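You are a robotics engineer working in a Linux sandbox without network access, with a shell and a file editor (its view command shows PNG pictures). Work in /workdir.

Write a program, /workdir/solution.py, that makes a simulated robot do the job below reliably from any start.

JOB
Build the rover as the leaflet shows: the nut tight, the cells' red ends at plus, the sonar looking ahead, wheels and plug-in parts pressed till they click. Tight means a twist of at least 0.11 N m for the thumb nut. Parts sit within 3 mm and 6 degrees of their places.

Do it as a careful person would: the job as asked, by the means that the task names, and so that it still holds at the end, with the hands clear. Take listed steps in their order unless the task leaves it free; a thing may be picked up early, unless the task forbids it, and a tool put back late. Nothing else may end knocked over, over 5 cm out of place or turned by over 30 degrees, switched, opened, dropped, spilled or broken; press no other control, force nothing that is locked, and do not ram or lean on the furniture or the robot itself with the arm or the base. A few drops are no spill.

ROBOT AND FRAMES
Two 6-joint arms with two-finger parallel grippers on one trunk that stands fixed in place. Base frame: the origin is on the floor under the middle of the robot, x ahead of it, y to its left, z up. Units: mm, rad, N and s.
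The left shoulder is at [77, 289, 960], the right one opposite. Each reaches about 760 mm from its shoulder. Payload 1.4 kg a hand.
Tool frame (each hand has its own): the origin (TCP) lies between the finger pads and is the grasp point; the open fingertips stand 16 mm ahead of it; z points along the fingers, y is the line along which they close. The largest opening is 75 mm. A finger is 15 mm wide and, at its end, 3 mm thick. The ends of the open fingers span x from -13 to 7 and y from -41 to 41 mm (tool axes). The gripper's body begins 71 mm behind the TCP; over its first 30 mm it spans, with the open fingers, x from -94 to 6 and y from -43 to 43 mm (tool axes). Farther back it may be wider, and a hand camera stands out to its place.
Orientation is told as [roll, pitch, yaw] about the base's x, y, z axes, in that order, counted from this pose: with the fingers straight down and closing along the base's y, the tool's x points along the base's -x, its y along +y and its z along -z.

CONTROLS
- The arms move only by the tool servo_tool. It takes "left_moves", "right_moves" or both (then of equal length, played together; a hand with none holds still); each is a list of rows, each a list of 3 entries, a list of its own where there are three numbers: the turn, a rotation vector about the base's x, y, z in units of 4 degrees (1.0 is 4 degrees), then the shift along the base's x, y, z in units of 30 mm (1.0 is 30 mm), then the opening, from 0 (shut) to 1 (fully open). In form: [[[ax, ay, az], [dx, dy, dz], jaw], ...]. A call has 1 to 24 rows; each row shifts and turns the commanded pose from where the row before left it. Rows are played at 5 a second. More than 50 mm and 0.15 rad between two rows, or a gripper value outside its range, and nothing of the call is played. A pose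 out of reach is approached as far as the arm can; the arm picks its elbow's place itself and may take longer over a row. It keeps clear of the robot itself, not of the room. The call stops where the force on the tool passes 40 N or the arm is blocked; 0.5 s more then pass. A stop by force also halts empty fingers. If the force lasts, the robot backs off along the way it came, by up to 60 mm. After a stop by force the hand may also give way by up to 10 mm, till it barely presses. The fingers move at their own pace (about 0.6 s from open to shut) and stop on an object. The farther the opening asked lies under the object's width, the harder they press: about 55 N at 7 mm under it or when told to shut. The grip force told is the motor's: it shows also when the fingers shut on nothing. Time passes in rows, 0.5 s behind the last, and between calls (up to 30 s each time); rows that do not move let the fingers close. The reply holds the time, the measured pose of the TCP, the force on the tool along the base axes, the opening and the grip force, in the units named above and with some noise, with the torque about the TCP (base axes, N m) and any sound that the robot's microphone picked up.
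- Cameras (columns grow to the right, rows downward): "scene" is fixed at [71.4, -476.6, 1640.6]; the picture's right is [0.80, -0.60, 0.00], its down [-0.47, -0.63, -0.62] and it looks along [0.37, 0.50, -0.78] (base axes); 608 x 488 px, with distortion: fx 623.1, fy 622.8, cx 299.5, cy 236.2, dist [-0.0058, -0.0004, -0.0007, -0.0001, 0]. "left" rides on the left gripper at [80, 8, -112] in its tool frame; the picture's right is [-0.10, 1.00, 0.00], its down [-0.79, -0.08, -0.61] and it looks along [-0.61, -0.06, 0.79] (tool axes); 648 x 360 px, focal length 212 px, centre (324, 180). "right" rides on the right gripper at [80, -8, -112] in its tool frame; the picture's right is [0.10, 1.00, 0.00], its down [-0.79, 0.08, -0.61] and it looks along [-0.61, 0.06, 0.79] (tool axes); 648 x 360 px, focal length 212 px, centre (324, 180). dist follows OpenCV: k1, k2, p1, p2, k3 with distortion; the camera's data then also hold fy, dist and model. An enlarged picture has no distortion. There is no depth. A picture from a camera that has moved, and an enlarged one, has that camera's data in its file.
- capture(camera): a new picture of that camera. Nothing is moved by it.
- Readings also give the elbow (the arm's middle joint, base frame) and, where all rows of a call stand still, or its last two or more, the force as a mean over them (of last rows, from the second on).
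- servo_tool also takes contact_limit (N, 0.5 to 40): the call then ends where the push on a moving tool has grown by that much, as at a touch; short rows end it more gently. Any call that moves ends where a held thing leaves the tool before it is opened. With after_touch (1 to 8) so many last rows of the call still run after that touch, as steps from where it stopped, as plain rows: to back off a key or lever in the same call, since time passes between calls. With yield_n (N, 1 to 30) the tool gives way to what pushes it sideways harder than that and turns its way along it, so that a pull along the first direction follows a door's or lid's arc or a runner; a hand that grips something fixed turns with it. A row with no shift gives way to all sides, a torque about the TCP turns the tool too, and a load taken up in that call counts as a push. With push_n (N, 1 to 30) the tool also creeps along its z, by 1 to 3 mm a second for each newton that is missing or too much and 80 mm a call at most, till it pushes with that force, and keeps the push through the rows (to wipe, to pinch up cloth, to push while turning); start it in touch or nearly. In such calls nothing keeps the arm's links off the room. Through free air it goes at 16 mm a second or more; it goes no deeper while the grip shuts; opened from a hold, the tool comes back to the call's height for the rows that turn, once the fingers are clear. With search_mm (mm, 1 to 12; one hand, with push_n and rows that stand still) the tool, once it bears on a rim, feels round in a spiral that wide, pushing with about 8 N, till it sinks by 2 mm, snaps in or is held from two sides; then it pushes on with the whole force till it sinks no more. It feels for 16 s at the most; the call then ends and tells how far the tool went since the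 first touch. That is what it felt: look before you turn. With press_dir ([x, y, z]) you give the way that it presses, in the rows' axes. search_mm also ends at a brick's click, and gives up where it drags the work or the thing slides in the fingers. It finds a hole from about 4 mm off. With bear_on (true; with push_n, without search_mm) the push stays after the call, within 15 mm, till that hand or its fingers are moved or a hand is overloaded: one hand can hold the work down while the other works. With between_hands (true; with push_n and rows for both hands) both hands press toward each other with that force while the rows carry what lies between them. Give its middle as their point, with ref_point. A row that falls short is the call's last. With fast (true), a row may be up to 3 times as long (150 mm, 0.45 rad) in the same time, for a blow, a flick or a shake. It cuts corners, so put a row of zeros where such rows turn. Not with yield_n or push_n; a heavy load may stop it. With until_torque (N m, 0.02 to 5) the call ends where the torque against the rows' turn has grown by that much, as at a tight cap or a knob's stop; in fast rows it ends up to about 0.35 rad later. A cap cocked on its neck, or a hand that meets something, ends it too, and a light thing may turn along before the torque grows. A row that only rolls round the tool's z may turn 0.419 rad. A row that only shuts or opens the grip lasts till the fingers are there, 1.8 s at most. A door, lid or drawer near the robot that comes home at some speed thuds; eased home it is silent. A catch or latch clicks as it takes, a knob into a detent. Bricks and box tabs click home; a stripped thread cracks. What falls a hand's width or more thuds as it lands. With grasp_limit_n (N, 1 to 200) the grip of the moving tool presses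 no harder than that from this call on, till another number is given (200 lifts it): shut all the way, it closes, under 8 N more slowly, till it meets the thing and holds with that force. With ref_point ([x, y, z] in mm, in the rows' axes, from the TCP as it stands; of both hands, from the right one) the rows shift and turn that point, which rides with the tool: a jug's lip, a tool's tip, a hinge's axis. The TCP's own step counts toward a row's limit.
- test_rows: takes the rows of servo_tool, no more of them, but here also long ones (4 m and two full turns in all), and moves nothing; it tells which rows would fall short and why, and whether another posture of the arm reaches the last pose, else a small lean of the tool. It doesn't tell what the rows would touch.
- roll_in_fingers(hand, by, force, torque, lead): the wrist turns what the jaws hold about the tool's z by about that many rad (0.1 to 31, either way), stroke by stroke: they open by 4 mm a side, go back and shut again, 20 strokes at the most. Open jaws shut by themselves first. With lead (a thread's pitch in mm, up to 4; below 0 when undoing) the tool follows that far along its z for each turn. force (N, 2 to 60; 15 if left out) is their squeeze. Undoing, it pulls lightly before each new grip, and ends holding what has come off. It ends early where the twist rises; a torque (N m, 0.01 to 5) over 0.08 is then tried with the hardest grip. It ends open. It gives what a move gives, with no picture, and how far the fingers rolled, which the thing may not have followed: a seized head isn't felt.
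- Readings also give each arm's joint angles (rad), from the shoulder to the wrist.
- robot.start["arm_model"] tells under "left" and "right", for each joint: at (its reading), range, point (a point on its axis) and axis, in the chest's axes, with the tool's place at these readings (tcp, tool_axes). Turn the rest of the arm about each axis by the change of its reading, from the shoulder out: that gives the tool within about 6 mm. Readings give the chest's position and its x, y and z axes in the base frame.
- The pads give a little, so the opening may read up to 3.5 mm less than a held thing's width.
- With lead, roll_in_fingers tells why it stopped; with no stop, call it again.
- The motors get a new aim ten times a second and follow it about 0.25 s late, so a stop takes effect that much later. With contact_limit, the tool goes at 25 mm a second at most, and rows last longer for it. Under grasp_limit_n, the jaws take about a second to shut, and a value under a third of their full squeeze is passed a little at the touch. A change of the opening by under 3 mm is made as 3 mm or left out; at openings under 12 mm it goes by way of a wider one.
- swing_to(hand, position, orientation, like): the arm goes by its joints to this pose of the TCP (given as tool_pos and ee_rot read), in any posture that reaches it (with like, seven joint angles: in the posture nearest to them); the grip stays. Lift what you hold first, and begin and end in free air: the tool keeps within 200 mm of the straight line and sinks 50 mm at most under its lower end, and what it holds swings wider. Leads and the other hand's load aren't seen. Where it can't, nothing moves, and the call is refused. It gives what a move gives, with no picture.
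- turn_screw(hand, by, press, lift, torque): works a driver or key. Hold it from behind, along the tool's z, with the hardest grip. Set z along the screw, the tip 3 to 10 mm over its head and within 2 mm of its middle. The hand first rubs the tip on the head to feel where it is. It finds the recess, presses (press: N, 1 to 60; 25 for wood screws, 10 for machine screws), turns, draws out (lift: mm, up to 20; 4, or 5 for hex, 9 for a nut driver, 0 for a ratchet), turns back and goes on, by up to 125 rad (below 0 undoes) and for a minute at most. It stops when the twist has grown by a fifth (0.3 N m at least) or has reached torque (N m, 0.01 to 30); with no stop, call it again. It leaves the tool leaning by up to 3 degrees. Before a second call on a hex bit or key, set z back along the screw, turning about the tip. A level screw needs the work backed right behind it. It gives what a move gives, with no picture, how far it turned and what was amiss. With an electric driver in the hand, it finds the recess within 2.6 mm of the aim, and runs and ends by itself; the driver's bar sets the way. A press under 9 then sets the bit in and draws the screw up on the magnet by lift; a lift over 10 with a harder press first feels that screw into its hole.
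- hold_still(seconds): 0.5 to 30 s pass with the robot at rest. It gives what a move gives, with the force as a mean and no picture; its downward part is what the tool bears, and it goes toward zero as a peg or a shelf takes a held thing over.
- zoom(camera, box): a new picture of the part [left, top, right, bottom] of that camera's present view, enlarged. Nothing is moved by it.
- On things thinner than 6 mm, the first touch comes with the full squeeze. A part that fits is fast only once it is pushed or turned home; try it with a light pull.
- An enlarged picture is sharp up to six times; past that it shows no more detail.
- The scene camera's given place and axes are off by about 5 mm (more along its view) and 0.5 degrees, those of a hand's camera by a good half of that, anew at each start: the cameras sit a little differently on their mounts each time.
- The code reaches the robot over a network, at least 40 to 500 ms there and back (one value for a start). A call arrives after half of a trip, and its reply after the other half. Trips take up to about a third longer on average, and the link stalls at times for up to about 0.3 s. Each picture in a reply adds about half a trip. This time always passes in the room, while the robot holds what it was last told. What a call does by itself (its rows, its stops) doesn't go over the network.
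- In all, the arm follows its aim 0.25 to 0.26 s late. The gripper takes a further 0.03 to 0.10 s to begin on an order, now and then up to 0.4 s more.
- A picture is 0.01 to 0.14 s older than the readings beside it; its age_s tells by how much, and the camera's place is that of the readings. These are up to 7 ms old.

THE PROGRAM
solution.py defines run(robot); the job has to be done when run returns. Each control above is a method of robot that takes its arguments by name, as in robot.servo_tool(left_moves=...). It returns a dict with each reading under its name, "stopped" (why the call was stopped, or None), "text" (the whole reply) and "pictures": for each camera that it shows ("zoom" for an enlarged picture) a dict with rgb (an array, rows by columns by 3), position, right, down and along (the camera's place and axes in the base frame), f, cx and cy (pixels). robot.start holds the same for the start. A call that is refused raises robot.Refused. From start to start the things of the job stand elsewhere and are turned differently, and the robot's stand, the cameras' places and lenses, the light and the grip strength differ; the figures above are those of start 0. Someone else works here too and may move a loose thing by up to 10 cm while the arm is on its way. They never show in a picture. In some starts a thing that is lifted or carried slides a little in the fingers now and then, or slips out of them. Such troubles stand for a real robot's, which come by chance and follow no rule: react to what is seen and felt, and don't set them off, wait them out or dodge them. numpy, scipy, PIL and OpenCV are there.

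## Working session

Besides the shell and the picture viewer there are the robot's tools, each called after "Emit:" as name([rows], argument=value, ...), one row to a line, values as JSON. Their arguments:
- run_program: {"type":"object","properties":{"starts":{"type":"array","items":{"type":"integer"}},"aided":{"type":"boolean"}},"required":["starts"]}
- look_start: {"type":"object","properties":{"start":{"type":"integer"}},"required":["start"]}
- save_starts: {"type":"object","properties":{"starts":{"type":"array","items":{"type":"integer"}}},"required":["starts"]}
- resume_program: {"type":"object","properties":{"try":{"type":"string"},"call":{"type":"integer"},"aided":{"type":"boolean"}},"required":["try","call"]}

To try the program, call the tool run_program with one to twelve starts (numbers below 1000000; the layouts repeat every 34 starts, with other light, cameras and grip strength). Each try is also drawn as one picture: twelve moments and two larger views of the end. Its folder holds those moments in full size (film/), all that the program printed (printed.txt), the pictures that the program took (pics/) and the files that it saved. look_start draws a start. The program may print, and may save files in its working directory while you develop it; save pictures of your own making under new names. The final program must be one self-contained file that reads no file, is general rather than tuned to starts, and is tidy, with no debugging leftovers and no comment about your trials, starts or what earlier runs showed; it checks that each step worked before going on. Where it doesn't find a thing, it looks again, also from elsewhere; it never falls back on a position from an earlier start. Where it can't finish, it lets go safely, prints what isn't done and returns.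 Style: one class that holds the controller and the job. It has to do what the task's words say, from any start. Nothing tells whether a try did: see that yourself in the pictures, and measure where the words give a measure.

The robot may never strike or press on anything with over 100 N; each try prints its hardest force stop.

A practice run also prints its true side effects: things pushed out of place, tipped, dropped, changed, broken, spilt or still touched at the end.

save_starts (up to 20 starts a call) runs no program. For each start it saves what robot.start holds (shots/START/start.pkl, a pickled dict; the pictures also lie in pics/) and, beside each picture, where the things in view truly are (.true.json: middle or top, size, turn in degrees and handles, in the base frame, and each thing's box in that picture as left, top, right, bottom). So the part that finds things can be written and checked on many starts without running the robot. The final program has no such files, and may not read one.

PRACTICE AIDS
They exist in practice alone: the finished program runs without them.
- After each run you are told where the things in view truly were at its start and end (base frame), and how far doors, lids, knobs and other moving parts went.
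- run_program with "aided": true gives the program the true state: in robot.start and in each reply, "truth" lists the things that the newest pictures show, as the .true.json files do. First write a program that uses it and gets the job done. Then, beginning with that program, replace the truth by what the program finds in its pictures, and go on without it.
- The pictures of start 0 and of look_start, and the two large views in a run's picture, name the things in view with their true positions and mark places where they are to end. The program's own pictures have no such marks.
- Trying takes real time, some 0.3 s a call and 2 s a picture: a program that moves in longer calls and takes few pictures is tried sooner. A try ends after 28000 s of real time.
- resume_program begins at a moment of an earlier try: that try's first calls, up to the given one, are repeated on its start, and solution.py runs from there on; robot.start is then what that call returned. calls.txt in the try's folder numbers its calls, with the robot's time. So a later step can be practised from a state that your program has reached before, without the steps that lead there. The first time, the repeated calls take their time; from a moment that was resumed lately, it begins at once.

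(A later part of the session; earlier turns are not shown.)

```bash
cd /workdir; cat sq.sh; ls runs | tail -30; ls runs/084_151* | head
```

```text
#!/bin/bash
# sq.sh RUN from to : condensed log
grep -v ' trim ' runs/$1/log.txt | grep -v -E " (${4:-load|miss|part|clue|force|grip|twist}) " | awk -v a=$2 -v b=$3 '{ t=($1=="CK")?$3:$1; if (t+0>=a && t+0<=b) print }' | cut -c1-150 | awk '/ bear /{ if (p) {last=$0; next}; p=1; print; next} {if (last) print last; last=""; p=0; print}'
082_start143
082_start144
082_start145
082_start146
082_start147
082_start148
083_start149
083_start150
083_start151
083_start152
083_start153
083_start154
083_start155
083_start156
083_start157
083_start158
083_start159
083_start160
084_start151
084_start160
084_start161
084_start162
084_start163
084_start164
084_start165
084_start166
084_start167
084_start168
084_start169
084_start170ls: cannot access 'runs/084_151*': No such file or directory
```

```bash
cd /workdir; ls runs/084_start151 | head -20; ./sq.sh 084_start151 1030 1480 'load|part|clue|twist' | head -220
```

```text
calls.txt
ck_0_0.0.pkl
ck_105_144.0.pkl
ck_122_177.2.pkl
ck_154_234.1.pkl
ck_182_274.5.pkl
ck_197_317.4.pkl
ck_202_321.5.pkl
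ck_233_368.2.pkl
ck_241_383.3.pkl
ck_252_399.1.pkl
ck_298_470.4.pkl
ck_553_975.4.pkl
ck_599_1040.0.pkl
ck_882_1448.2.pkl
ck_899_1505.1.pkl
ck_89_116.8.pkl
ck_908_1523.6.pkl
ck_921_1542.6.pkl
ck_944_1583.2.pkl
1031.7 miss [ 5.   0.4  0.9 -0.   0.9 -4.7]
1034.2 miss [ 8.   0.2  1.2 -0.3  1.1 -4.2]
1034.2 force [-2.08  1.91  0.89] [377.51  84.  ]
1040.0 inspect wheel 0.97 465 [-3.2 -0.2  0.4 -0.1  0.   0.3] loose [-3.6 -0.1  1.3] d 181
CK 599 1040 mount the wheel
1040.0 plan wheel left [319. -51.] [0. 0.] 16.0
1060.7 grip 16.0 15.9 [-0.4  0.  -0.5  0.  -0.1 -0. ]
1082.0 plan wheel right SEAT [0. 0.] 43.0
1106.3 grip 43.0 42.1 [-0.7  0.   0.4  0.  -0.2 -0. ]
1114.6 miss [10.3 -1.8 29.6 -0.6  0.1 -0.3]
1117.2 miss [-1.9 -2.7  3.5 -0.3 -0.4 -0. ]
1119.5 miss [-1.7 -0.1  1.8  0.1 -0.7  0.3]
1119.5 miss [ 4.   7.4  5.5 -0.1 -0.7  0.4]
1125.8 stood 0.89 [-0.5  1.4  1.9  1.6 -0.  -0. ]
1125.8 miss [-0.2 -2.4 -1.7 -0.7  0.9  0.1]
1128.1 miss [ 1.3  1.2 -1.2 -0.5  0.   2.4]
1130.4 miss [ 3.6  2.4 -0.5 -0.  -0.4  2.2]
1132.7 miss [ 4.5  3.3 -0.6  0.2 -0.4  2.4]
1135.0 miss [ 5.   4.4 -0.2  0.3 -0.5  3.2]
1135.0 miss [11.9 10.9 -0.3  0.3 -0.3  3.3]
1137.8 miss [-0.2 -0.5  1.   1.  -0.5  4.5]
1141.3 miss [-0.2 -2.5 -1.7  1.1  0.9  4. ]
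1141.3 force [0.5 0.7 2.1] [376.76  89.79]
1145.6 miss [ 0.3 -3.3 -2.1  1.3  0.8  2.9]
1147.5 miss [ 0.6  3.  -1.2  2.4  0.8  2.6]
1149.9 miss [ 4.5  2.2 -0.6  2.7  0.2  1.9]
1152.0 miss [ 4.4  3.3 -0.7  2.6 -0.   3.4]
1154.3 miss [ 4.3  3.3 -1.6  2.3 -0.2  3.9]
1156.6 miss [ 6.5  5.4 -0.6  2.8 -1.1  3.7]
1158.9 miss [13.7 12.  -0.3  2.7 -1.2  3.8]
1161.2 miss [-0.1 -1.4  1.2  3.7 -1.3  4.9]
1164.7 miss [-0.1 -3.1 -1.2  3.5 -0.3  4. ]
1164.7 force [ 0.  -0.6 -0.4] [375.51  94.51]
1169.1 miss [ 0.4 -3.7 -1.2  3.7 -0.5  3. ]
1171.4 miss [-1.3 -0.2 -0.9  4.4  0.1  2.9]
1173.7 miss [ 1.1  0.3 -0.6  4.7 -0.1  1.5]
1176.0 miss [ 1.9  1.4 -0.1  4.9 -0.4  1.8]
1178.3 miss [ 2.1  1.4  0.2  5.1 -0.4  1.8]
1180.7 miss [ 2.5  1.5 -0.1  4.7 -0.5  2.4]
1183.0 miss [ 9.5  7.7  0.4  4.8 -0.8  2.9]
1185.3 miss [-0.1 -1.5  1.   5.6 -0.7  3.4]
1188.8 miss [-0.1 -4.9 -2.1  5.   0.5  2.6]
1188.8 force [ 0.1 -0.9 -0.8] [372.73 100.92]
1193.2 miss [ 0.1 -6.9 -1.8  4.8 -0.   1.9]
1195.5 miss [-2.9 -1.6 -1.2  5.8  0.8  2. ]
1197.8 miss [-0.5  0.6 -1.   6.1  0.4  1.4]
1199.8 miss [ 0.6  0.8 -1.1  6.4  0.9  0.3]
1202.1 miss [ 2.5  1.4 -0.2  7.2  0.9 -0.8]
1204.4 miss [ 2.9  1.5 -0.2  7.3  1.1 -0.7]
1206.7 miss [9.9 9.4 0.4 7.3 0.7 0. ]
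1209.0 miss [-0.1 -0.4  1.4  8.   0.7  0.6]
1212.5 miss [-1.4 -3.5 -0.3  8.4  2.3 -0.8]
1215.4 miss [-1.4 -2.5 -1.6  8.3  1.  -2. ]
1215.4 force [-1.52 -3.93 -0.2 ] [368.13 108.87]
1221.4 miss [ 1.3  1.   1.7 -0.9  0.5  0.1]
1221.4 miss [ 6.8  8.4  5.5 -1.3 -0.2  0.4]
1227.5 stood 0.81 [ 0.9 -0.7 -3.8  3.9  0.6  1.2]
1227.5 miss [ 0.2  1.7 -5.4 -1.9  3.1  2.4]
1230.1 miss [10.5  7.2 -2.9  0.1  0.1  2. ]
1232.5 miss [13.6  9.1 -1.9  1.1 -0.3  0.7]
1234.8 miss [15.6 10.  -1.1  1.7 -0.5  0.2]
1237.1 miss [16.1  9.9 -0.8  1.8 -0.7  0.1]
1239.4 miss [16.4 10.  -1.   1.6 -0.9  0.6]
1241.7 miss [23.4 16.9 -0.8  1.6 -0.9  1.1]
1244.0 miss [-1.  -0.7  1.9  2.1 -1.5  4.9]
1247.5 miss [-0.9 -2.7 -2.3  2.1 -0.1  3.4]
1247.5 force [ 0.5  0.4 -0.6] [366.98 118.82]
1251.9 miss [ 0.9 -2.3 -3.4  1.8 -0.1  2.7]
1254.1 miss [ 2.6  3.8 -0.7  3.9 -0.5  2.2]
1256.4 miss [ 6.   1.5 -0.6  3.3 -1.2  1.9]
1258.7 miss [ 4.4  3.6 -0.7  3.9 -0.6  1.7]
1260.8 miss [ 5.4  2.9 -1.   4.1 -0.6  0.5]
1263.2 miss [ 5.6  3.2 -1.   4.  -0.5  0.8]
1265.5 miss [14.   9.4 -0.1  4.1 -1.2  0.7]
1267.8 miss [-0.9 -1.1  1.4  4.9 -1.2  2.1]
1271.3 miss [-1.  -3.6 -2.2  4.9 -0.3  0.8]
1271.3 force [-0.2 -1.5 -0.6] [364.45 123.2 ]
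1275.7 miss [ 2.5 -4.2 -3.8  4.6 -0.5 -0.1]
1277.8 miss [ 3.   3.7 -0.5  6.8 -1.   0.3]
1280.1 miss [ 3.9  3.2 -0.8  6.9 -1.1  0.2]
1282.2 miss [ 5.3  2.6 -0.6  7.  -1.1 -0.7]
1284.5 miss [ 5.3  3.   1.   6.9 -1.2 -0.5]
1286.8 miss [ 3.6  3.2  0.2  6.7 -0.6 -0.1]
1288.8 miss [10.1  8.9 -0.2  6.7 -0.3 -1.1]
1291.0 miss [-1.  -1.2 -2.1  7.2 -0.3 -0.5]
1294.5 miss [-5.2 -0.9 -3.8  7.7  1.6 -1.3]
1296.9 miss [-5.8 -0.9 -3.9  7.4  0.9 -1.8]
1296.9 force [-2.38 -4.74  0.76] [362.11 126.82]
1301.2 miss [-3.4 -2.2 -3.8  6.6  0.5 -3.7]
1303.8 miss [ 0.5  1.5 -1.1  7.1 -1.6 -1.9]
1306.0 miss [ 2.2  0.7 -3.6  6.8 -2.4 -1. ]
1308.1 miss [ 7.1  1.7 -3.6  7.7 -3.8 -1.3]
1311.1 miss [ 9.2  4.4 -2.6  7.7 -5.6  0.6]
1314.1 miss [11.   4.3 -2.7  7.8 -6.5  0.5]
1317.3 miss [18.9 11.4 -1.2  7.5 -7.7  2.2]
1320.4 miss [-1.  -0.3 -0.2  8.5 -7.3  4.1]
1323.9 miss [-0.9 -0.6 -0.2  9.2 -7.1  3.8]
1327.4 miss [-7.1 -0.6 -2.8 10.4 -6.2  3.4]
1329.8 miss [-7.1 -0.9 -2.6 10.5 -6.9  2.8]
1329.8 force [-2.59 -5.05  0.73] [368.31 125.47]
1334.2 miss [-9.2 -7.   4.5 11.4 -9.7  0.2]
1338.3 miss [-11.8  -8.8  -0.6  10.9  -8.5   1.5]
1340.6 miss [-12.2  -8.6  -0.6  11.8  -8.4   0.6]
1343.5 miss [-11.8  -9.   -0.3  12.   -8.5   0.4]
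1345.8 miss [-11.9  -9.   -0.5  12.4  -8.   -0.3]
1348.1 miss [-11.8  -9.1  -0.6  12.4  -8.    0.1]
1350.4 miss [-7.  -1.5 -2.4 14.  -7.8 -1.5]
1353.9 miss [-10.2  -1.4  -2.5  13.8  -5.5  -2.2]
1356.0 miss [-10.3  -1.7  -2.6  14.2  -6.2  -2.4]
1356.0 force [-2.27 -4.29  0.87] [391.26 119.41]
1361.1 setback the wheel does not go on
1361.1 recover
1370.4 heard thud, thud
CK 882 1448 bring the chassis within reach
1448.2 station [370. 170.] -89.99999999999997 ['controller']
```

```bash
cd /workdir; awk '{ t=($1=="CK")?$3:$1; if (t+0>=1106 && t+0<=1166) print }' runs/084_start151/log.txt | cut -c1-170; ls runs/084_start151/ | grep -v ck_; ls runs/084_start151/pics | wc -l
```

```text
1106.3 grip 43.0 42.1 [-0.7  0.   0.4  0.  -0.2 -0. ]
1106.3 load wheel 0.93 468 [ 0.   0.1  0.  -0.  -0.  -0.2]
1108.9 load wheel 0.94 468 [ 0.   0.   0.  -0.   0.1 -0. ]
1114.6 load wheel 0.92 463 [ 0. -0.  0. -0. -0.  0.]
1114.6 miss [10.3 -1.8 29.6 -0.6  0.1 -0.3]
1117.2 load wheel 0.91 458 [ 0.   0.   0.  -0.   0.   0.1]
1117.2 miss [-1.9 -2.7  3.5 -0.3 -0.4 -0. ]
1119.5 trim 1 [  0  10   0 -11 -17   0] [  0   5   0 -11 -13  -3]
1119.5 load wheel 0.92 452 [-0.   0.   0.   0.   0.   0.1]
1119.5 miss [-1.7 -0.1  1.8  0.1 -0.7  0.3]
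1119.5 load wheel 0.92 452 [-0.   0.   0.  -0.  -0.   0.1]
1119.5 miss [ 4.   7.4  5.5 -0.1 -0.7  0.4]
1125.8 stood 0.89 [-0.5  1.4  1.9  1.6 -0.  -0. ]
1125.8 load wheel 0.88 442 [ 0.  0.  0. -0. -0.  0.]
1125.8 miss [-0.2 -2.4 -1.7 -0.7  0.9  0.1]
1128.1 trim 0 [  0   0   0   0 -20 -43] [  0   0  -2   2 -16 -39]
1128.1 load wheel 0.89 442 [ 0.   0.   0.   0.   0.1 -0. ]
1128.1 miss [ 1.3  1.2 -1.2 -0.5  0.   2.4]
1130.4 trim 1 [  0   0   0   0 -18   6] [  0   0   2   1 -16   3]
1130.4 load wheel 0.89 447 [-0.  -0.   0.   0.   0.1 -0.1]
1130.4 miss [ 3.6  2.4 -0.5 -0.  -0.4  2.2]
1132.7 trim 1 [  0   0   0   0  -5 -13] [ 0  0  0  0 -5 -5]
1132.7 load wheel 0.88 447 [ 0.  -0.   0.   0.   0.1 -0.2]
1132.7 miss [ 4.5  3.3 -0.6  0.2 -0.4  2.4]
1135.0 trim 1 [  0   0   0   0  -5 -10] [  0   1  -2   2  -3 -16]
1135.0 load wheel 0.86 450 [ 0.  -0.   0.   0.   0.1 -0.1]
1135.0 miss [ 5.   4.4 -0.2  0.3 -0.5  3.2]
1135.0 load wheel 0.86 450 [ 0.   0.   0.   0.   0.1 -0.2]
1135.0 miss [11.9 10.9 -0.3  0.3 -0.3  3.3]
1137.8 load wheel 0.89 453 [-0.   0.   0.   0.   0.2 -0.2]
1137.8 miss [-0.2 -0.5  1.   1.  -0.5  4.5]
1141.3 load wheel 0.89 452 [-0.   0.  -0.  -0.  -0.1 -0. ]
1141.3 miss [-0.2 -2.5 -1.7  1.1  0.9  4. ]
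1141.3 force [0.5 0.7 2.1] [376.76  89.79]
1145.6 load wheel 0.88 436 [-0.   0.   0.   0.  -0.  -0.1]
1145.6 miss [ 0.3 -3.3 -2.1  1.3  0.8  2.9]
1147.5 trim 0 [  0   0   0 -11 -29   7] [ -4   0   0 -18 -22   5]
1147.5 load wheel 0.89 442 [-0.   0.1  0.   0.   0.1 -0.2]
1147.5 miss [ 0.6  3.  -1.2  2.4  0.8  2.6]
1149.9 trim 1 [  0   0   0   8 -19   9] [  0   0   1   9 -14   9]
1149.9 load wheel 0.89 448 [-0.   0.  -0.   0.   0.1 -0.1]
1149.9 miss [ 4.5  2.2 -0.6  2.7  0.2  1.9]
1152.0 trim 0 [  0   0   0   0   0 -32] [  2   0   0   0   0 -26]
1152.0 load wheel 0.89 447 [-0.   0.  -0.   0.   0.1 -0.2]
1152.0 miss [ 4.4  3.3 -0.7  2.6 -0.   3.4]
1154.3 trim 1 [ 0  0  0  0 -7 -3] [-2  0  2 -2  0 -4]
1154.3 load wheel 0.88 448 [-0.   0.  -0.   0.   0.  -0.1]
1154.3 miss [ 4.3  3.3 -1.6  2.3 -0.2  3.9]
1156.6 trim 1 [  0   0   0   0 -18   0] [  0   0   2   2 -19   0]
1156.6 load wheel 0.88 462 [-0.   0.  -0.  -0.  -0.  -0.1]
1156.6 miss [ 6.5  5.4 -0.6  2.8 -1.1  3.7]
1158.9 trim 1 [ 0  0  0  0 -4  3] [ 0  0 -2  0 -2  0]
1158.9 load wheel 0.87 462 [-0.   0.  -0.  -0.  -0.1 -0.1]
1158.9 miss [13.7 12.  -0.3  2.7 -1.2  3.8]
1161.2 load wheel 0.86 454 [-0.1  0.1 -0.  -0.   0.  -0.1]
1161.2 miss [-0.1 -1.4  1.2  3.7 -1.3  4.9]
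1164.7 load wheel 0.89 454 [-0.1  0.1 -0.   0.   0.   0. ]
1164.7 miss [-0.1 -3.1 -1.2  3.5 -0.3  4. ]
1164.7 force [ 0.  -0.6 -0.4] [375.51  94.51]
calls.txt
film
film.png
log.txt
m0008.6_see_chassis.pkl
m0374.3_see_part.pkl
m1301.2_see_chassis.pkl
m1334.2_see_chassis.pkl
m1394.2_see_chassis.pkl
m1400.3_see_chassis.pkl
m1416.2_see_chassis.pkl
m1431.9_see_chassis.pkl
m1448.2_see_chassis.pkl
m1514.6_see_part.pkl
m1607.2_see_chassis.pkl
m1632.1_see_chassis.pkl
m1638.8_see_chassis.pkl
m1651.2_see_chassis.pkl
m1664.1_see_chassis.pkl
m1675.4_see_chassis.pkl
m1707.0_see_chassis.pkl
m1713.2_see_chassis.pkl
m1723.9_see_chassis.pkl
m1735.8_see_chassis.pkl
m1747.9_see_chassis.pkl
m1780.9_see_chassis.pkl
m1786.3_see_chassis.pkl
m1798.0_see_chassis.pkl
m1809.7_see_chassis.pkl
m1821.4_see_chassis.pkl
m1853.3_see_chassis.pkl
m1858.5_see_chassis.pkl
m1870.3_see_chassis.pkl
m1882.3_see_chassis.pkl
m1895.0_see_chassis.pkl
m1927.8_see_chassis.pkl
m1933.5_see_chassis.pkl
m1944.4_see_chassis.pkl
m1956.5_see_chassis.pkl
m1968.3_see_chassis.pkl
m2000.2_see_chassis.pkl
m2005.8_see_chassis.pkl
m2017.6_see_chassis.pkl
m2030.5_see_chassis.pkl
m2042.7_see_chassis.pkl
m2075.1_see_chassis.pkl
m2080.3_see_chassis.pkl
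m2091.0_see_chassis.pkl
m2102.9_see_chassis.pkl
m2115.6_see_chassis.pkl
m2148.4_see_chassis.pkl
m2154.8_see_chassis.pkl
m2167.2_see_chassis.pkl
m2179.8_see_chassis.pkl
m2191.5_see_chassis.pkl
map.png
pics
printed.txt
solution.py
texts.txt
trace.pkl
v0086_cell_0.77.jpg
v0086_cell_0.79.jpg
v0086_gear_motor_0.49.jpg
v0086_line_sensor_0.71.jpg
v0086_line_sensor_0.81.jpg
v0086_radio_0.91.jpg
v0086_sonar_0.73.jpg
v0086_thumb_nut_0.94.jpg
v0086_wheel_0.14.jpg
v0086_wheel_0.77.jpg
v0099_controller_0.80.jpg
v0099_gear_motor_0.52.jpg
v0099_line_sensor_0.88.jpg
v0099_motor_clamp_0.91.jpg
v0099_tail_lamp_0.92.jpg
v0116_controller_0.48.jpg
v0128_controller_0.92.jpg
v0144_motor_clamp_0.88.jpg
v0192_part.jpg
v0198_part.jpg
v0234_inspect.jpg
v0238_part.jpg
v0243_part.jpg
v0274_inspect.jpg
v0290_part.jpg
v0321_motor_clamp_0.92.jpg
v0329_part.jpg
v0333_part.jpg
v0368_inspect.jpg
v0374_part.jpg
v0387_thumb_nut_0.76.jpg
v0387_thumb_nut_0.77.jpg
v0387_thumb_nut_0.78.jpg
v0387_thumb_nut_0.81.jpg
v0399_thumb_nut_0.89.jpg
v0408_part.jpg
v0416_part.jpg
v0421_load.jpg
v0470_inspect.jpg
v0497_inspect.jpg
v0524_inspect.jpg
v0542_inspect.jpg
v0559_inspect.jpg
v0577_inspect.jpg
v0597_inspect.jpg
v0613_inspect.jpg
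v0630_inspect.jpg
v0646_inspect.jpg
v0663_inspect.jpg
v0681_inspect.jpg
v0697_inspect.jpg
v0714_inspect.jpg
v0730_inspect.jpg
v0747_inspect.jpg
v0763_inspect.jpg
v0780_inspect.jpg
v0796_inspect.jpg
v0812_inspect.jpg
v0837_inspect.jpg
v0861_inspect.jpg
v0885_inspect.jpg
v0909_inspect.jpg
v0933_inspect.jpg
v0957_inspect.jpg
v0975_inspect.jpg
v0989_part.jpg
v0993_part.jpg
v1040_inspect.jpg
v1048_part.jpg
v1056_part.jpg
v1082_part.jpg
v1096_part.jpg
v1102_part.jpg
v1383_part.jpg
v1514_part.jpg
v1542_wheel_0.97.jpg
v1553_part.jpg
v1557_part.jpg
v1583_part.jpg
v1590_part.jpg
v1593_part.jpg
v1597_load.jpg
v1627_part.jpg
906
```

```bash
cd /workdir; cat src/f_motion.py | sed -n 1,409p
```

```text
# ---------------------------------------------------------------- the controller and the job

STIFFNESS = np.array([80e3, 80e3, 80e3, 10e3, 10e3, 10e3])
FRICTION = np.array([[-0.004, -0.025, -0.011, -0.008, -0.010, -0.007], [0.004, 0.020, 0.008, 0.008, 0.010, 0.008]])
LEADS = np.array([0.175, 0.175, 0.175, 0.48, 0.48, 0.48])
JERKS = np.array([0.003, 0.003, 0.006, 0.002, 0.0013, 0.002])
JOINT_CHOICES = np.array(list(itertools.product((0, 1), repeat=6))[1:])
HEADING, SHOULDER, WRIST = 0, 1, np.arange(6) > 2
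SLACK = np.array([-0.0025, -0.0005, -0.0005, -0.0008, -0.0015, -0.0007])
SAG = np.array([0, 0.025, 0.025, 0.011, 0.009, 0])
CHASSIS_SLOTS = np.s_[60:64]
FOLDED = np.array([0.0, -0.1, 1.75, 1.25, 0.0, 0.0])
# Row by row, the sideways force (N) and the twist (N mm) that go with each newton of a downward push.
SWAYS = np.array([(size * np.cos(k), size * np.sin(k), 8 * np.sin(0.7 * k))
                  for k, size in enumerate((0, 0.07, 0.13, 0.13, 0.13, 0.13, 0.13, 0.13, 0.09, 0.05))] + [(0, 0, 0)])
FULL_OPENING = 75.0
TIGHT = 0.24


class Setback(Exception):
    """A step that did not work and may be tried again."""


class Cramped(Setback):
    """A move that was not begun, as the robot itself is in its way."""


@dataclasses.dataclass(eq=False)
class Part:
    """A part with its pose on the table, its seat on the chassis, or its pose and width between the fingers.

    floor is how high over the table it rests, or None if it does not lie flat on a known level. It is stiff if it has
    withstood a press. Its skin is points on it, with the colours that they showed when it was taken.
    """

    kind: SimpleNamespace
    pose: np.ndarray
    floor: float = None
    seat: np.ndarray = None
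    fast: bool = False
    has_clicked: bool = False
    stiff: bool = False
    proud: float = 0.0
    ends_told: bool = False
    held: np.ndarray = None
    taken: np.ndarray = None
    width: float = 0.0
    skin: tuple = None


class RoverBuilder:
    """Builds the rover with two soft arms, steering by the cameras on the hands."""

    def __init__(self, robot):
        self.robot, self.reading, self.heard = robot, dict(robot.start), ""
        self.arms = [arm_geometry(robot.start, side) for side in ("left", "right")]
        for k, (arm, side) in enumerate(zip(self.arms, ("left", "right"))):
            arm.side, arm.as_read = side, arm_geometry(robot.start, side)
            arm.joint_slots, arm.mount_slots, arm.base_slots = (np.s_[30 * k + a:30 * k + b]
                                                                for a, b in ((0, 18), (18, 24), (24, 30)))
            arm.aim, arm.opening, arm.load, arm.trend = read_tool(robot.start, side), FULL_OPENING, None, np.zeros(6)
            arm.lens = picture(robot.start["pictures"][side])
            arm.mount, arm.table_tint = inverse(arm.aim) @ arm.lens.pose, None
            arm.home = FOLDED + (np.sign(arm.root[1]) * 0.75, 0, 0, 0, 0, 0)
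        # What is learnt on the way: the errors of each arm's joints, camera and base, then where the chassis lies.
        self.adopt(np.r_[np.tile(np.r_[np.zeros(6), SLACK, SAG, np.zeros(10), -0.013, 0], 2), 500, 0, 740, 0])
        doubts = np.r_[[0.012] * 3, [0.05] * 3, [0.001] * 6, 0.6 * SAG, [3] * 3, [0.005] * 3, [5] * 3, 0.005, 0.007, 0]
        causes = np.diag(np.r_[doubts, doubts, 100, 100, 20, 1])
        # A wrist that is out of true shows less at the fingertips than its lever would have it.
        causes[[24, 54], [3, 33]] = 250 * doubts[3]
        self.doubt = causes @ causes.T
        self.chassis, self.parts, self.lost_at, self.lost_wheel = np.eye(4), [], None, np.eye(4)
        self.random = np.random.default_rng(0)
        self.ready, self.bearable, self.tries = False, -1.0, 0
        self.ground = np.where(MAP_PLACES[..., 0] > 480, 300, 100).astype(np.float32)
        self.frames = np.zeros(MAP_SHAPE, np.float32)
        self.bare, self.wood, self.board, self.kept_clear = np.zeros((4, *MAP_SHAPE), bool)

    # ------------------------------------------------------------ where the hands are

    def adopt(self, learnt):
        self.learnt = learnt
        for arm in self.arms:
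            arm.base = nudged(frame(arm.root), learnt[arm.base_slots]) @ frame(-arm.root)

    def motors(self, arm):
        return arm.zero + arm.signs * np.array(self.reading[arm.side + "_joint angles"])[JOINTS]

    def command(self, arm):
        return solve(arm.as_read, arm.aim)[0]

    def bend(self, arm, angles, trend):
        return bends(arm, angles, trend) @ self.learnt[arm.joint_slots]

    def joints(self, arm):
        """The true joint angles."""
        motors = self.motors(arm)
        return motors + self.bend(arm, motors, arm.trend)

    def tool(self, arm):
        return links(arm, self.joints(arm))[0]

    def mount(self, arm):
        return nudged(arm.mount, self.learnt[arm.mount_slots])

    def width(self, arm):
        return self.reading[arm.side + "_width"]

    def force(self, arm):
        return np.array(self.reading.get(arm.side + "_mean force", self.reading[arm.side + "_wrist_force"]))

    def table(self):
        return self.learnt[CHASSIS_SLOTS][2]

    def feasible(self, arm, tools):
        """The true joint angles for tool poses, and the rad they keep from their ends, full stretch and the platform.

        The pose as it truly is has to be within the arm's range as well as the pose as it is read.
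        """
        angles = solve(arm, tools)[0]
        both = np.array([angles - self.learnt[arm.joint_slots][:6], solve(arm.as_read, tools)[0]])
        room = np.minimum(both - arm.limits[:, 0], arm.limits[:, 1] - both).min(axis=-1)
        room = np.minimum(room, both[..., 2] - 0.25).min(axis=0)
        near = (room > -0.1) & (tools[..., 0, 3] < PLATFORM[0] + 330)
        room[near] = np.minimum(room[near], (off_platform(arm.as_read, both[:, near]).min(axis=0) - 18) / 100)
        return angles, room

    # ------------------------------------------------------------ moving

    def note(self, reply):
        self.reading = reply
        self.heard += str(reply.get("heard", ""))

    def clicked(self):
        """Whether something has snapped home in this step, and nothing has popped out since."""
        return self.heard.rfind("snap") > self.heard.rfind("pop")

    def nears_robot(self, arm, commands):
        """Whether a series of commands closes in on the platform or the other arm."""
        other = self.partner(arm)
        theirs = np.array([self.motors(other), self.command(other)])
        gaps = np.minimum(off_platform(arm.as_read, commands), clearance(arm.as_read, commands, other.as_read, theirs))
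        return gaps.min() < min(22, gaps[0] - 1)

    def moves(self, steps):
        """The rows of a call, for (arm, nudges of its commanded pose) pairs."""
        return {arm.side + "_moves": [[(s[3:] / np.radians(4)).tolist(), (s[:3] / 30).tolist(),
                                       arm.opening / FULL_OPENING] for s in nudges] for arm, nudges in steps}

    def send(self, commands, still=0, **options):
        """Play equally long lists of joint commands, given as (arm, list) pairs, and then rows that stand still."""
        rows, cramped = [], False
        for arm, angles in commands:
            allowed = np.clip(np.reshape(angles, (-1, 6)), arm.limits[:, 0] + 0.03, arm.limits[:, 1] - 0.03)
            allowed[:, 2] = np.maximum(allowed[:, 2], 0.15)
            aims = [arm.aim, *links(arm.as_read, allowed)[0]]
            rows.append([gap(a, b) for a, b in zip(aims, aims[1:])] + [np.zeros(6)] * still)
            cramped = cramped or self.nears_robot(arm, np.vstack([self.command(arm), allowed]))
        steps = np.array(rows)
        sizes = np.maximum(np.linalg.norm(steps[..., :3], axis=-1) / 48,
                           np.linalg.norm(steps[..., 3:], axis=-1) / 0.145)
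        cuts = np.maximum(1, np.ceil(sizes.max(axis=0))).astype(int)
        steps = np.repeat(steps / cuts[:, None], cuts, axis=1)
        for first in range(0, steps.shape[1], 24):
            parts = list(zip((arm for arm, _ in commands), steps[:, first:first + 24]))
            moves = self.moves(parts)
            # A row that falls short would leave the commanded pose unknown.
            if cramped and "fall short" in self.robot.test_rows(**moves)["text"]:
                self.tell("cramped")
                raise Cramped("the arm would come too near the robot itself")
            for arm, part in parts:
                arm.aim = functools.reduce(nudged, part, arm.aim)
            self.note(self.robot.servo_tool(**moves, **options))
            if self.reading["stopped"]:
                self.halted([arm for arm, _ in commands], self.reading["stopped"])

    def halted(self, arms, reason):
        """After a stop: let go of whatever is part of the rover, and get clear of it."""
        fixed = [arm for arm in self.arms
                 if arm.opening < self.width(arm) - 3 and (not arm.load or arm.load.seat is not None)]
        for arm in fixed:
            arm.opening, arm.load = min(FULL_OPENING, self.width(arm) + 12), None
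        if fixed:
            self.note(self.robot.servo_tool(**self.moves([(arm, np.zeros((4, 6))) for arm in fixed])))
        for arm in arms:
            self.free(arm)
        raise Setback(reason)

    def free(self, arm):
        """After a call that leaves the commanded pose unknown: rise into free air and command a known one."""
        for _ in range(4):
            low = read_tool(self.reading, arm.side)[2, 3]
            self.note(self.robot.servo_tool(**self.moves([(arm, [np.r_[15 * Z, 0, 0, 0]] * 4)])))
            if read_tool(self.reading, arm.side)[2, 3] > low + 30:
                break
        arm.aim = read_tool(self.reading, arm.side)
        self.swing(arm, self.motors(arm))

    def swing(self, arm, motors):
        """Command joint angles outright. Rows only add to the commanded pose, which so drifts over time."""
        aim = links(arm.as_read, motors)[0]
        orientation = Rotation.from_matrix(aim[:3, :3] @ DOWN).as_euler("xyz")
        try:
            self.note(self.robot.swing_to(hand=arm.side, position=aim[:3, 3].tolist(), orientation=orientation.tolist(),
                                          like=list(self.reading[arm.side + "_joint angles"])))
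            arm.aim = aim
        except self.robot.Refused:
            pass

    def eased(self, arm):
        """The command that holds the arm where it is, with no heavy joint about to slip."""
        motors = self.motors(arm)
        return np.clip(self.command(arm), *motors + FRICTION * (2, 0.6, 0.6, 0.8, 2, 2))

    def commands(self, arm, path):
        """Commands that take the joints along a path of true angles, leading each by what its friction needs.

        The first of them only takes up the friction, so that the joints set off together.
        """
        here, command, result = self.joints(arm), self.eased(arm), []
        for angles in path:
            moving = np.abs(angles - here) > 0.0003
            arm.trend = np.where(moving, np.sign(angles - here), arm.trend)
            for at in [angles] if result else [here, angles]:
                lead = (np.where(arm.trend > 0, FRICTION[1], FRICTION[0])
                        - self.bend(arm, at - self.learnt[arm.joint_slots][:6], arm.trend))
                command = np.where(moving, at + lead, command)
                result.append(command)
            here = np.where(moving, angles, here)
        return result

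    def straight(self, arm, goal, step):
        """True joint angles along the straight way to a tool pose, at most step mm apart."""
        start = self.tool(arm)
        way = gap(start, goal)
        n = int(max(np.linalg.norm(way[:3]) / step, np.linalg.norm(way[3:]) / 0.1)) + 1
        return solve(arm, np.array([nudged(start, way * (k + 1) / n) for k in range(n)]))[0]

    def follow(self, arm, path, still=2):
        self.send([(arm, self.commands(arm, path))], still)

    def glide(self, arm, goal, step=12, still=2):
        self.follow(arm, self.straight(arm, goal, step), still)

    def best_step(self, arm, point, miss, weights, choices):
        """The joint step against a miss at a point. The joints move in jerks, so only those that help are used."""
        effects = choices[:, None] * (weights @ jacobian(arm, self.joints(arm), point))
        normal = effects.transpose(0, 2, 1) @ effects + 80 * np.eye(6)
        steps = -np.linalg.solve(normal, (weights @ miss @ effects)[..., None])[..., 0]
        left = np.sum((weights @ miss + np.einsum("nij,nj->ni", effects, steps)) ** 2, axis=1)
        return steps[np.argmin(left + np.sum((effects * JERKS) ** 2, axis=(1, 2)) + 80 * np.sum(steps ** 2, axis=1))]

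    def trim(self, arm, measure, point, ways, mm, along, tries=9, wrist_only=False):
        """Correct a miss at a point of the tool till it is within so many mm beside some ways, and along them.

        The wrist's joints always take a run-up from the same side, so that their friction is the same each time.
        """
        weights, marks, boost = (6 if wrist_only else 32) * np.eye(6), np.full(6, np.nan), np.zeros(6)
        choices = JOINT_CHOICES[:7] if wrist_only else JOINT_CHOICES
        free = np.linalg.pinv(ways) @ ways
        weights[:3, :3] = np.eye(3) - (1 - min(0.6, mm / along)) * free
        for leeway in np.linspace(1, 2, tries):
            miss = measure() / leeway
            if np.linalg.norm(miss[:3]) > 40:
                self.halted([arm], "the arm does not follow its commands")
            sizes = np.linalg.norm([miss[:3] - free @ miss[:3], free @ miss[:3], miss[3:]], axis=1)
            if (sizes < (mm, along, 0.035)).all():
                return True
            before, miss = self.joints(arm), miss * leeway
            step = self.best_step(arm, carry(self.tool(arm), point), miss, weights, choices)
            fine, wrist = np.abs(step).max() < 0.025, WRIST & (np.abs(step) > 0.0004)
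            ends = self.commands(arm, [before + step + np.sign(step) * boost])
            rows = np.linspace(*ends, int(np.linalg.norm(miss[:3]) / 4) + 3)
            if fine:
                fresh = self.motors(arm) + step + FRICTION[1]
                marks = np.where(wrist, np.where(np.isnan(marks), fresh, marks + step), marks)
                run_up = np.c_[[1, 1, 0.3, 0.1, 0]] * (FRICTION[0] - FRICTION[1] - 0.004 - np.maximum(step, 0))
                rows = np.where(wrist, marks + run_up, ends[0] + np.c_[[0, 0, 0.4, 0.8, 1]] * (ends[1] - ends[0]))
                arm.trend = np.where(wrist, 1.0, arm.trend)
            else:
                marks[:] = np.nan
            self.send([(arm, rows)], 1)
            self.tell("trim", fine, step, self.joints(arm) - before)
            boost = (boost + 0.003) * (~WRIST & (step != 0) & ((self.joints(arm) - before) * step < 0.25 * step ** 2))
        return False

    def settle(self, arm, goal, mm=1.5, along=2.0):
        """Come down to a tool pose by the arm's own readings."""
        if apart(self.tool(arm), goal)[0] > 7:
            self.glide(arm, shifted(goal, 2 * Z), 10)
        self.trim(arm, lambda: gap(goal @ frame(TIP), self.tool(arm) @ frame(TIP)), TIP, [Z], mm, along, 5)

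    def arc(self, arm, joint, point, toward):
        """The way that a point goes when one joint alone moves it, which is the steadiest move of the arm."""
        way = unit(jacobian(arm, self.joints(arm), point)[:3, joint])
        return way * np.sign(way @ toward)

    def sweep(self, arm, joint, mm, toward):
        """Move the tool so many mm by one joint alone."""
        angles = self.joints(arm)
        motion = jacobian(arm, angles, self.tool(arm)[:3, 3])[:3, joint]
        step = mm / np.linalg.norm(motion) * np.sign(motion @ toward)
        self.follow(arm, angles + np.linspace(0, step, 4)[1:, None] * np.eye(6)[joint])

    def grip(self, arm, opening, **options):
        still = 3 if abs(opening - self.width(arm)) < 15 and not options else 6
        arm.opening = float(np.clip(opening, 0, FULL_OPENING))
        self.send([(arm, [])], still, **options)

    def joint_path(self, arm, corners):
        """Joint angles through the corners, spaced so that each is one row from the last."""
        path = []
        for a, b in zip(corners, corners[1:]):
            tools = links(arm, np.linspace(a, b, 9))[0]
            mm, degrees = np.max([apart(p, q) for p, q in zip(tools, tools[1:])], axis=0) * 8
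            path += list(np.linspace(a, b, int(max(mm / 40, degrees / 7.5)) + 2)[1:])

    def travel(self, arm, goal, still=2):
        """Go through free air to true joint angles, drawing the arm up and in as far as the things on the way need."""
        other = self.partner(arm)
        if np.abs(self.joints(other) - other.home).max() > 0.15:
            self.route(other, other.home, 0)
        self.route(arm, goal, still)

    def partner(self, arm):
        return self.arms[arm is self.arms[0]]

    def route(self, arm, goal, still):
        start, heights, other = self.joints(arm), grown(self.heights(), 14), self.partner(arm)
        points = np.vstack(hand_points(max(arm.opening, self.width(arm))))
        if arm.load:
            points = np.vstack([points, carry(arm.load.held, arm.load.kind.shape.corners[::3])])
        # The soft wrist lags in a wide turn, so that the hand strays from its path.
        stray = min(30, apart(self.tool(arm), links(arm, goal)[0])[1] / 3)

        def room(path):
            tools, joints, _ = links(arm, path)
            wrists = joints[:, 3:5] - 60 * Z
            return np.min([headroom(heights, tools, points), (wrists[..., 2] - heights[cells_of(wrists)]).min(axis=1),
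                           clearance(arm, path, other, self.joints(other)[None]) - 12,
                           off_platform(arm, path) - 12], axis=0)

        def climb(angles):
            """The postures that lead straight up to where there is room to go sideways, with a pause at the top."""
            tool = links(arm, angles)[0]
            steps, reach = self.feasible(arm, np.array([shifted(tool, mm * Z) for mm in range(0, 101, 20)]))
            steps = (steps - steps[0] + angles)[np.logical_and.accumulate(np.r_[True, reach[1:] > 0])]
            top = int(np.argmax(np.minimum(room(steps), 20 + stray)))
            return steps[[*range(top + 1), *[top] * (top > 0)]]

        def drawn(angles, share):
            return angles + share * (FOLDED - angles) * (0, 1, 1, 1, share, 0)

        up, down = climb(start), climb(goal)[::-1]
        enough, best = min(20 + stray / 2, room(np.array([up[-1], down[0]])).min() - 2), None
        for share in (0, 0.1, 0.2, 0.35, 0.5, 0.75, 1):
            path = self.joint_path(arm, [up[-1], *[drawn(up[-1], share), drawn(down[0], share)] * (share > 0), down[0]])
            rooms = room(np.vstack([path, (np.vstack([up[-1], path[:-1]]) + path) / 2]))
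            mark = min(rooms.min() - enough, np.percentile(rooms, 40) - (20 if len(path) > 4 else enough))
            if best is None or mark > best[0]:
                best = mark, path
            if mark >= 0:
                break
        self.swing(arm, self.command(arm))
        self.follow(arm, np.vstack([up[1:], best[1], down]), still)
        if still and np.abs(self.command(arm) - self.motors(arm)).max() > 0.1:
            self.halted([arm], "the arm did not get where it was sent")

    def lift(self, arm, mm, still=0):
        """Rise straight up, as far toward mm as the arm reaches; at full stretch, by the shoulder alone."""
        goals = np.array([shifted(self.tool(arm), height * Z) for height in np.linspace(mm, 0.5 * mm, 3)])
        reached = self.feasible(arm, goals)[1] > -0.02
        if reached.any():
            self.glide(arm, goals[reached.argmax()], 10, still)
        else:
            self.sweep(arm, SHOULDER, mm, Z)

    def pushing(self, arm, angles, point, force):
        """What to add to the commands for the hand to push with a force at a point."""
        return force @ jacobian(arm, angles, point)[:3] / STIFFNESS

    def strength(self, arm, angles, points, way):
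        """For postures, the hardest push at a point that can be given for a moment, and the hardest that can last.

        The robot takes itself for blocked where a joint lags too far, or where the tool still does as a call ends.
        """
        tools, joints, axes = links(arm, angles)
        per_newton = np.cross(axes, points[..., None, :] - joints) @ way / STIFFNESS
        leads = np.arange(1, 44)[:, None] * per_newton[..., None, :]
        aims = links(arm, angles[..., None, :] + leads)[0]
        brief = (np.abs(leads) < LEADS).all(axis=-1) & (self.feasible(arm, aims)[1] > 0.02)
        lags = np.linalg.norm((aims - tools[..., None, :, :])[..., :3, :], axis=-2) @ (75, 75, 75, 1)
        lasting = brief & (lags < 100)
        return np.logical_and.accumulate([brief, lasting], axis=-1).sum(axis=-1)

    def heights(self, *without):
        """A map of how high things stand."""
        heights = self.ground + np.float32(self.table())
        stamp(heights, CHASSIS, self.chassis)
        for part in self.parts:
            if part not in without and not any(arm.load is part for arm in self.arms):
                stamp(heights, part.kind.shape, self.pose_of(part))
        return heights

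    def pose_of(self, part):
        return part.pose if part.seat is None else self.chassis @ part.seat
```

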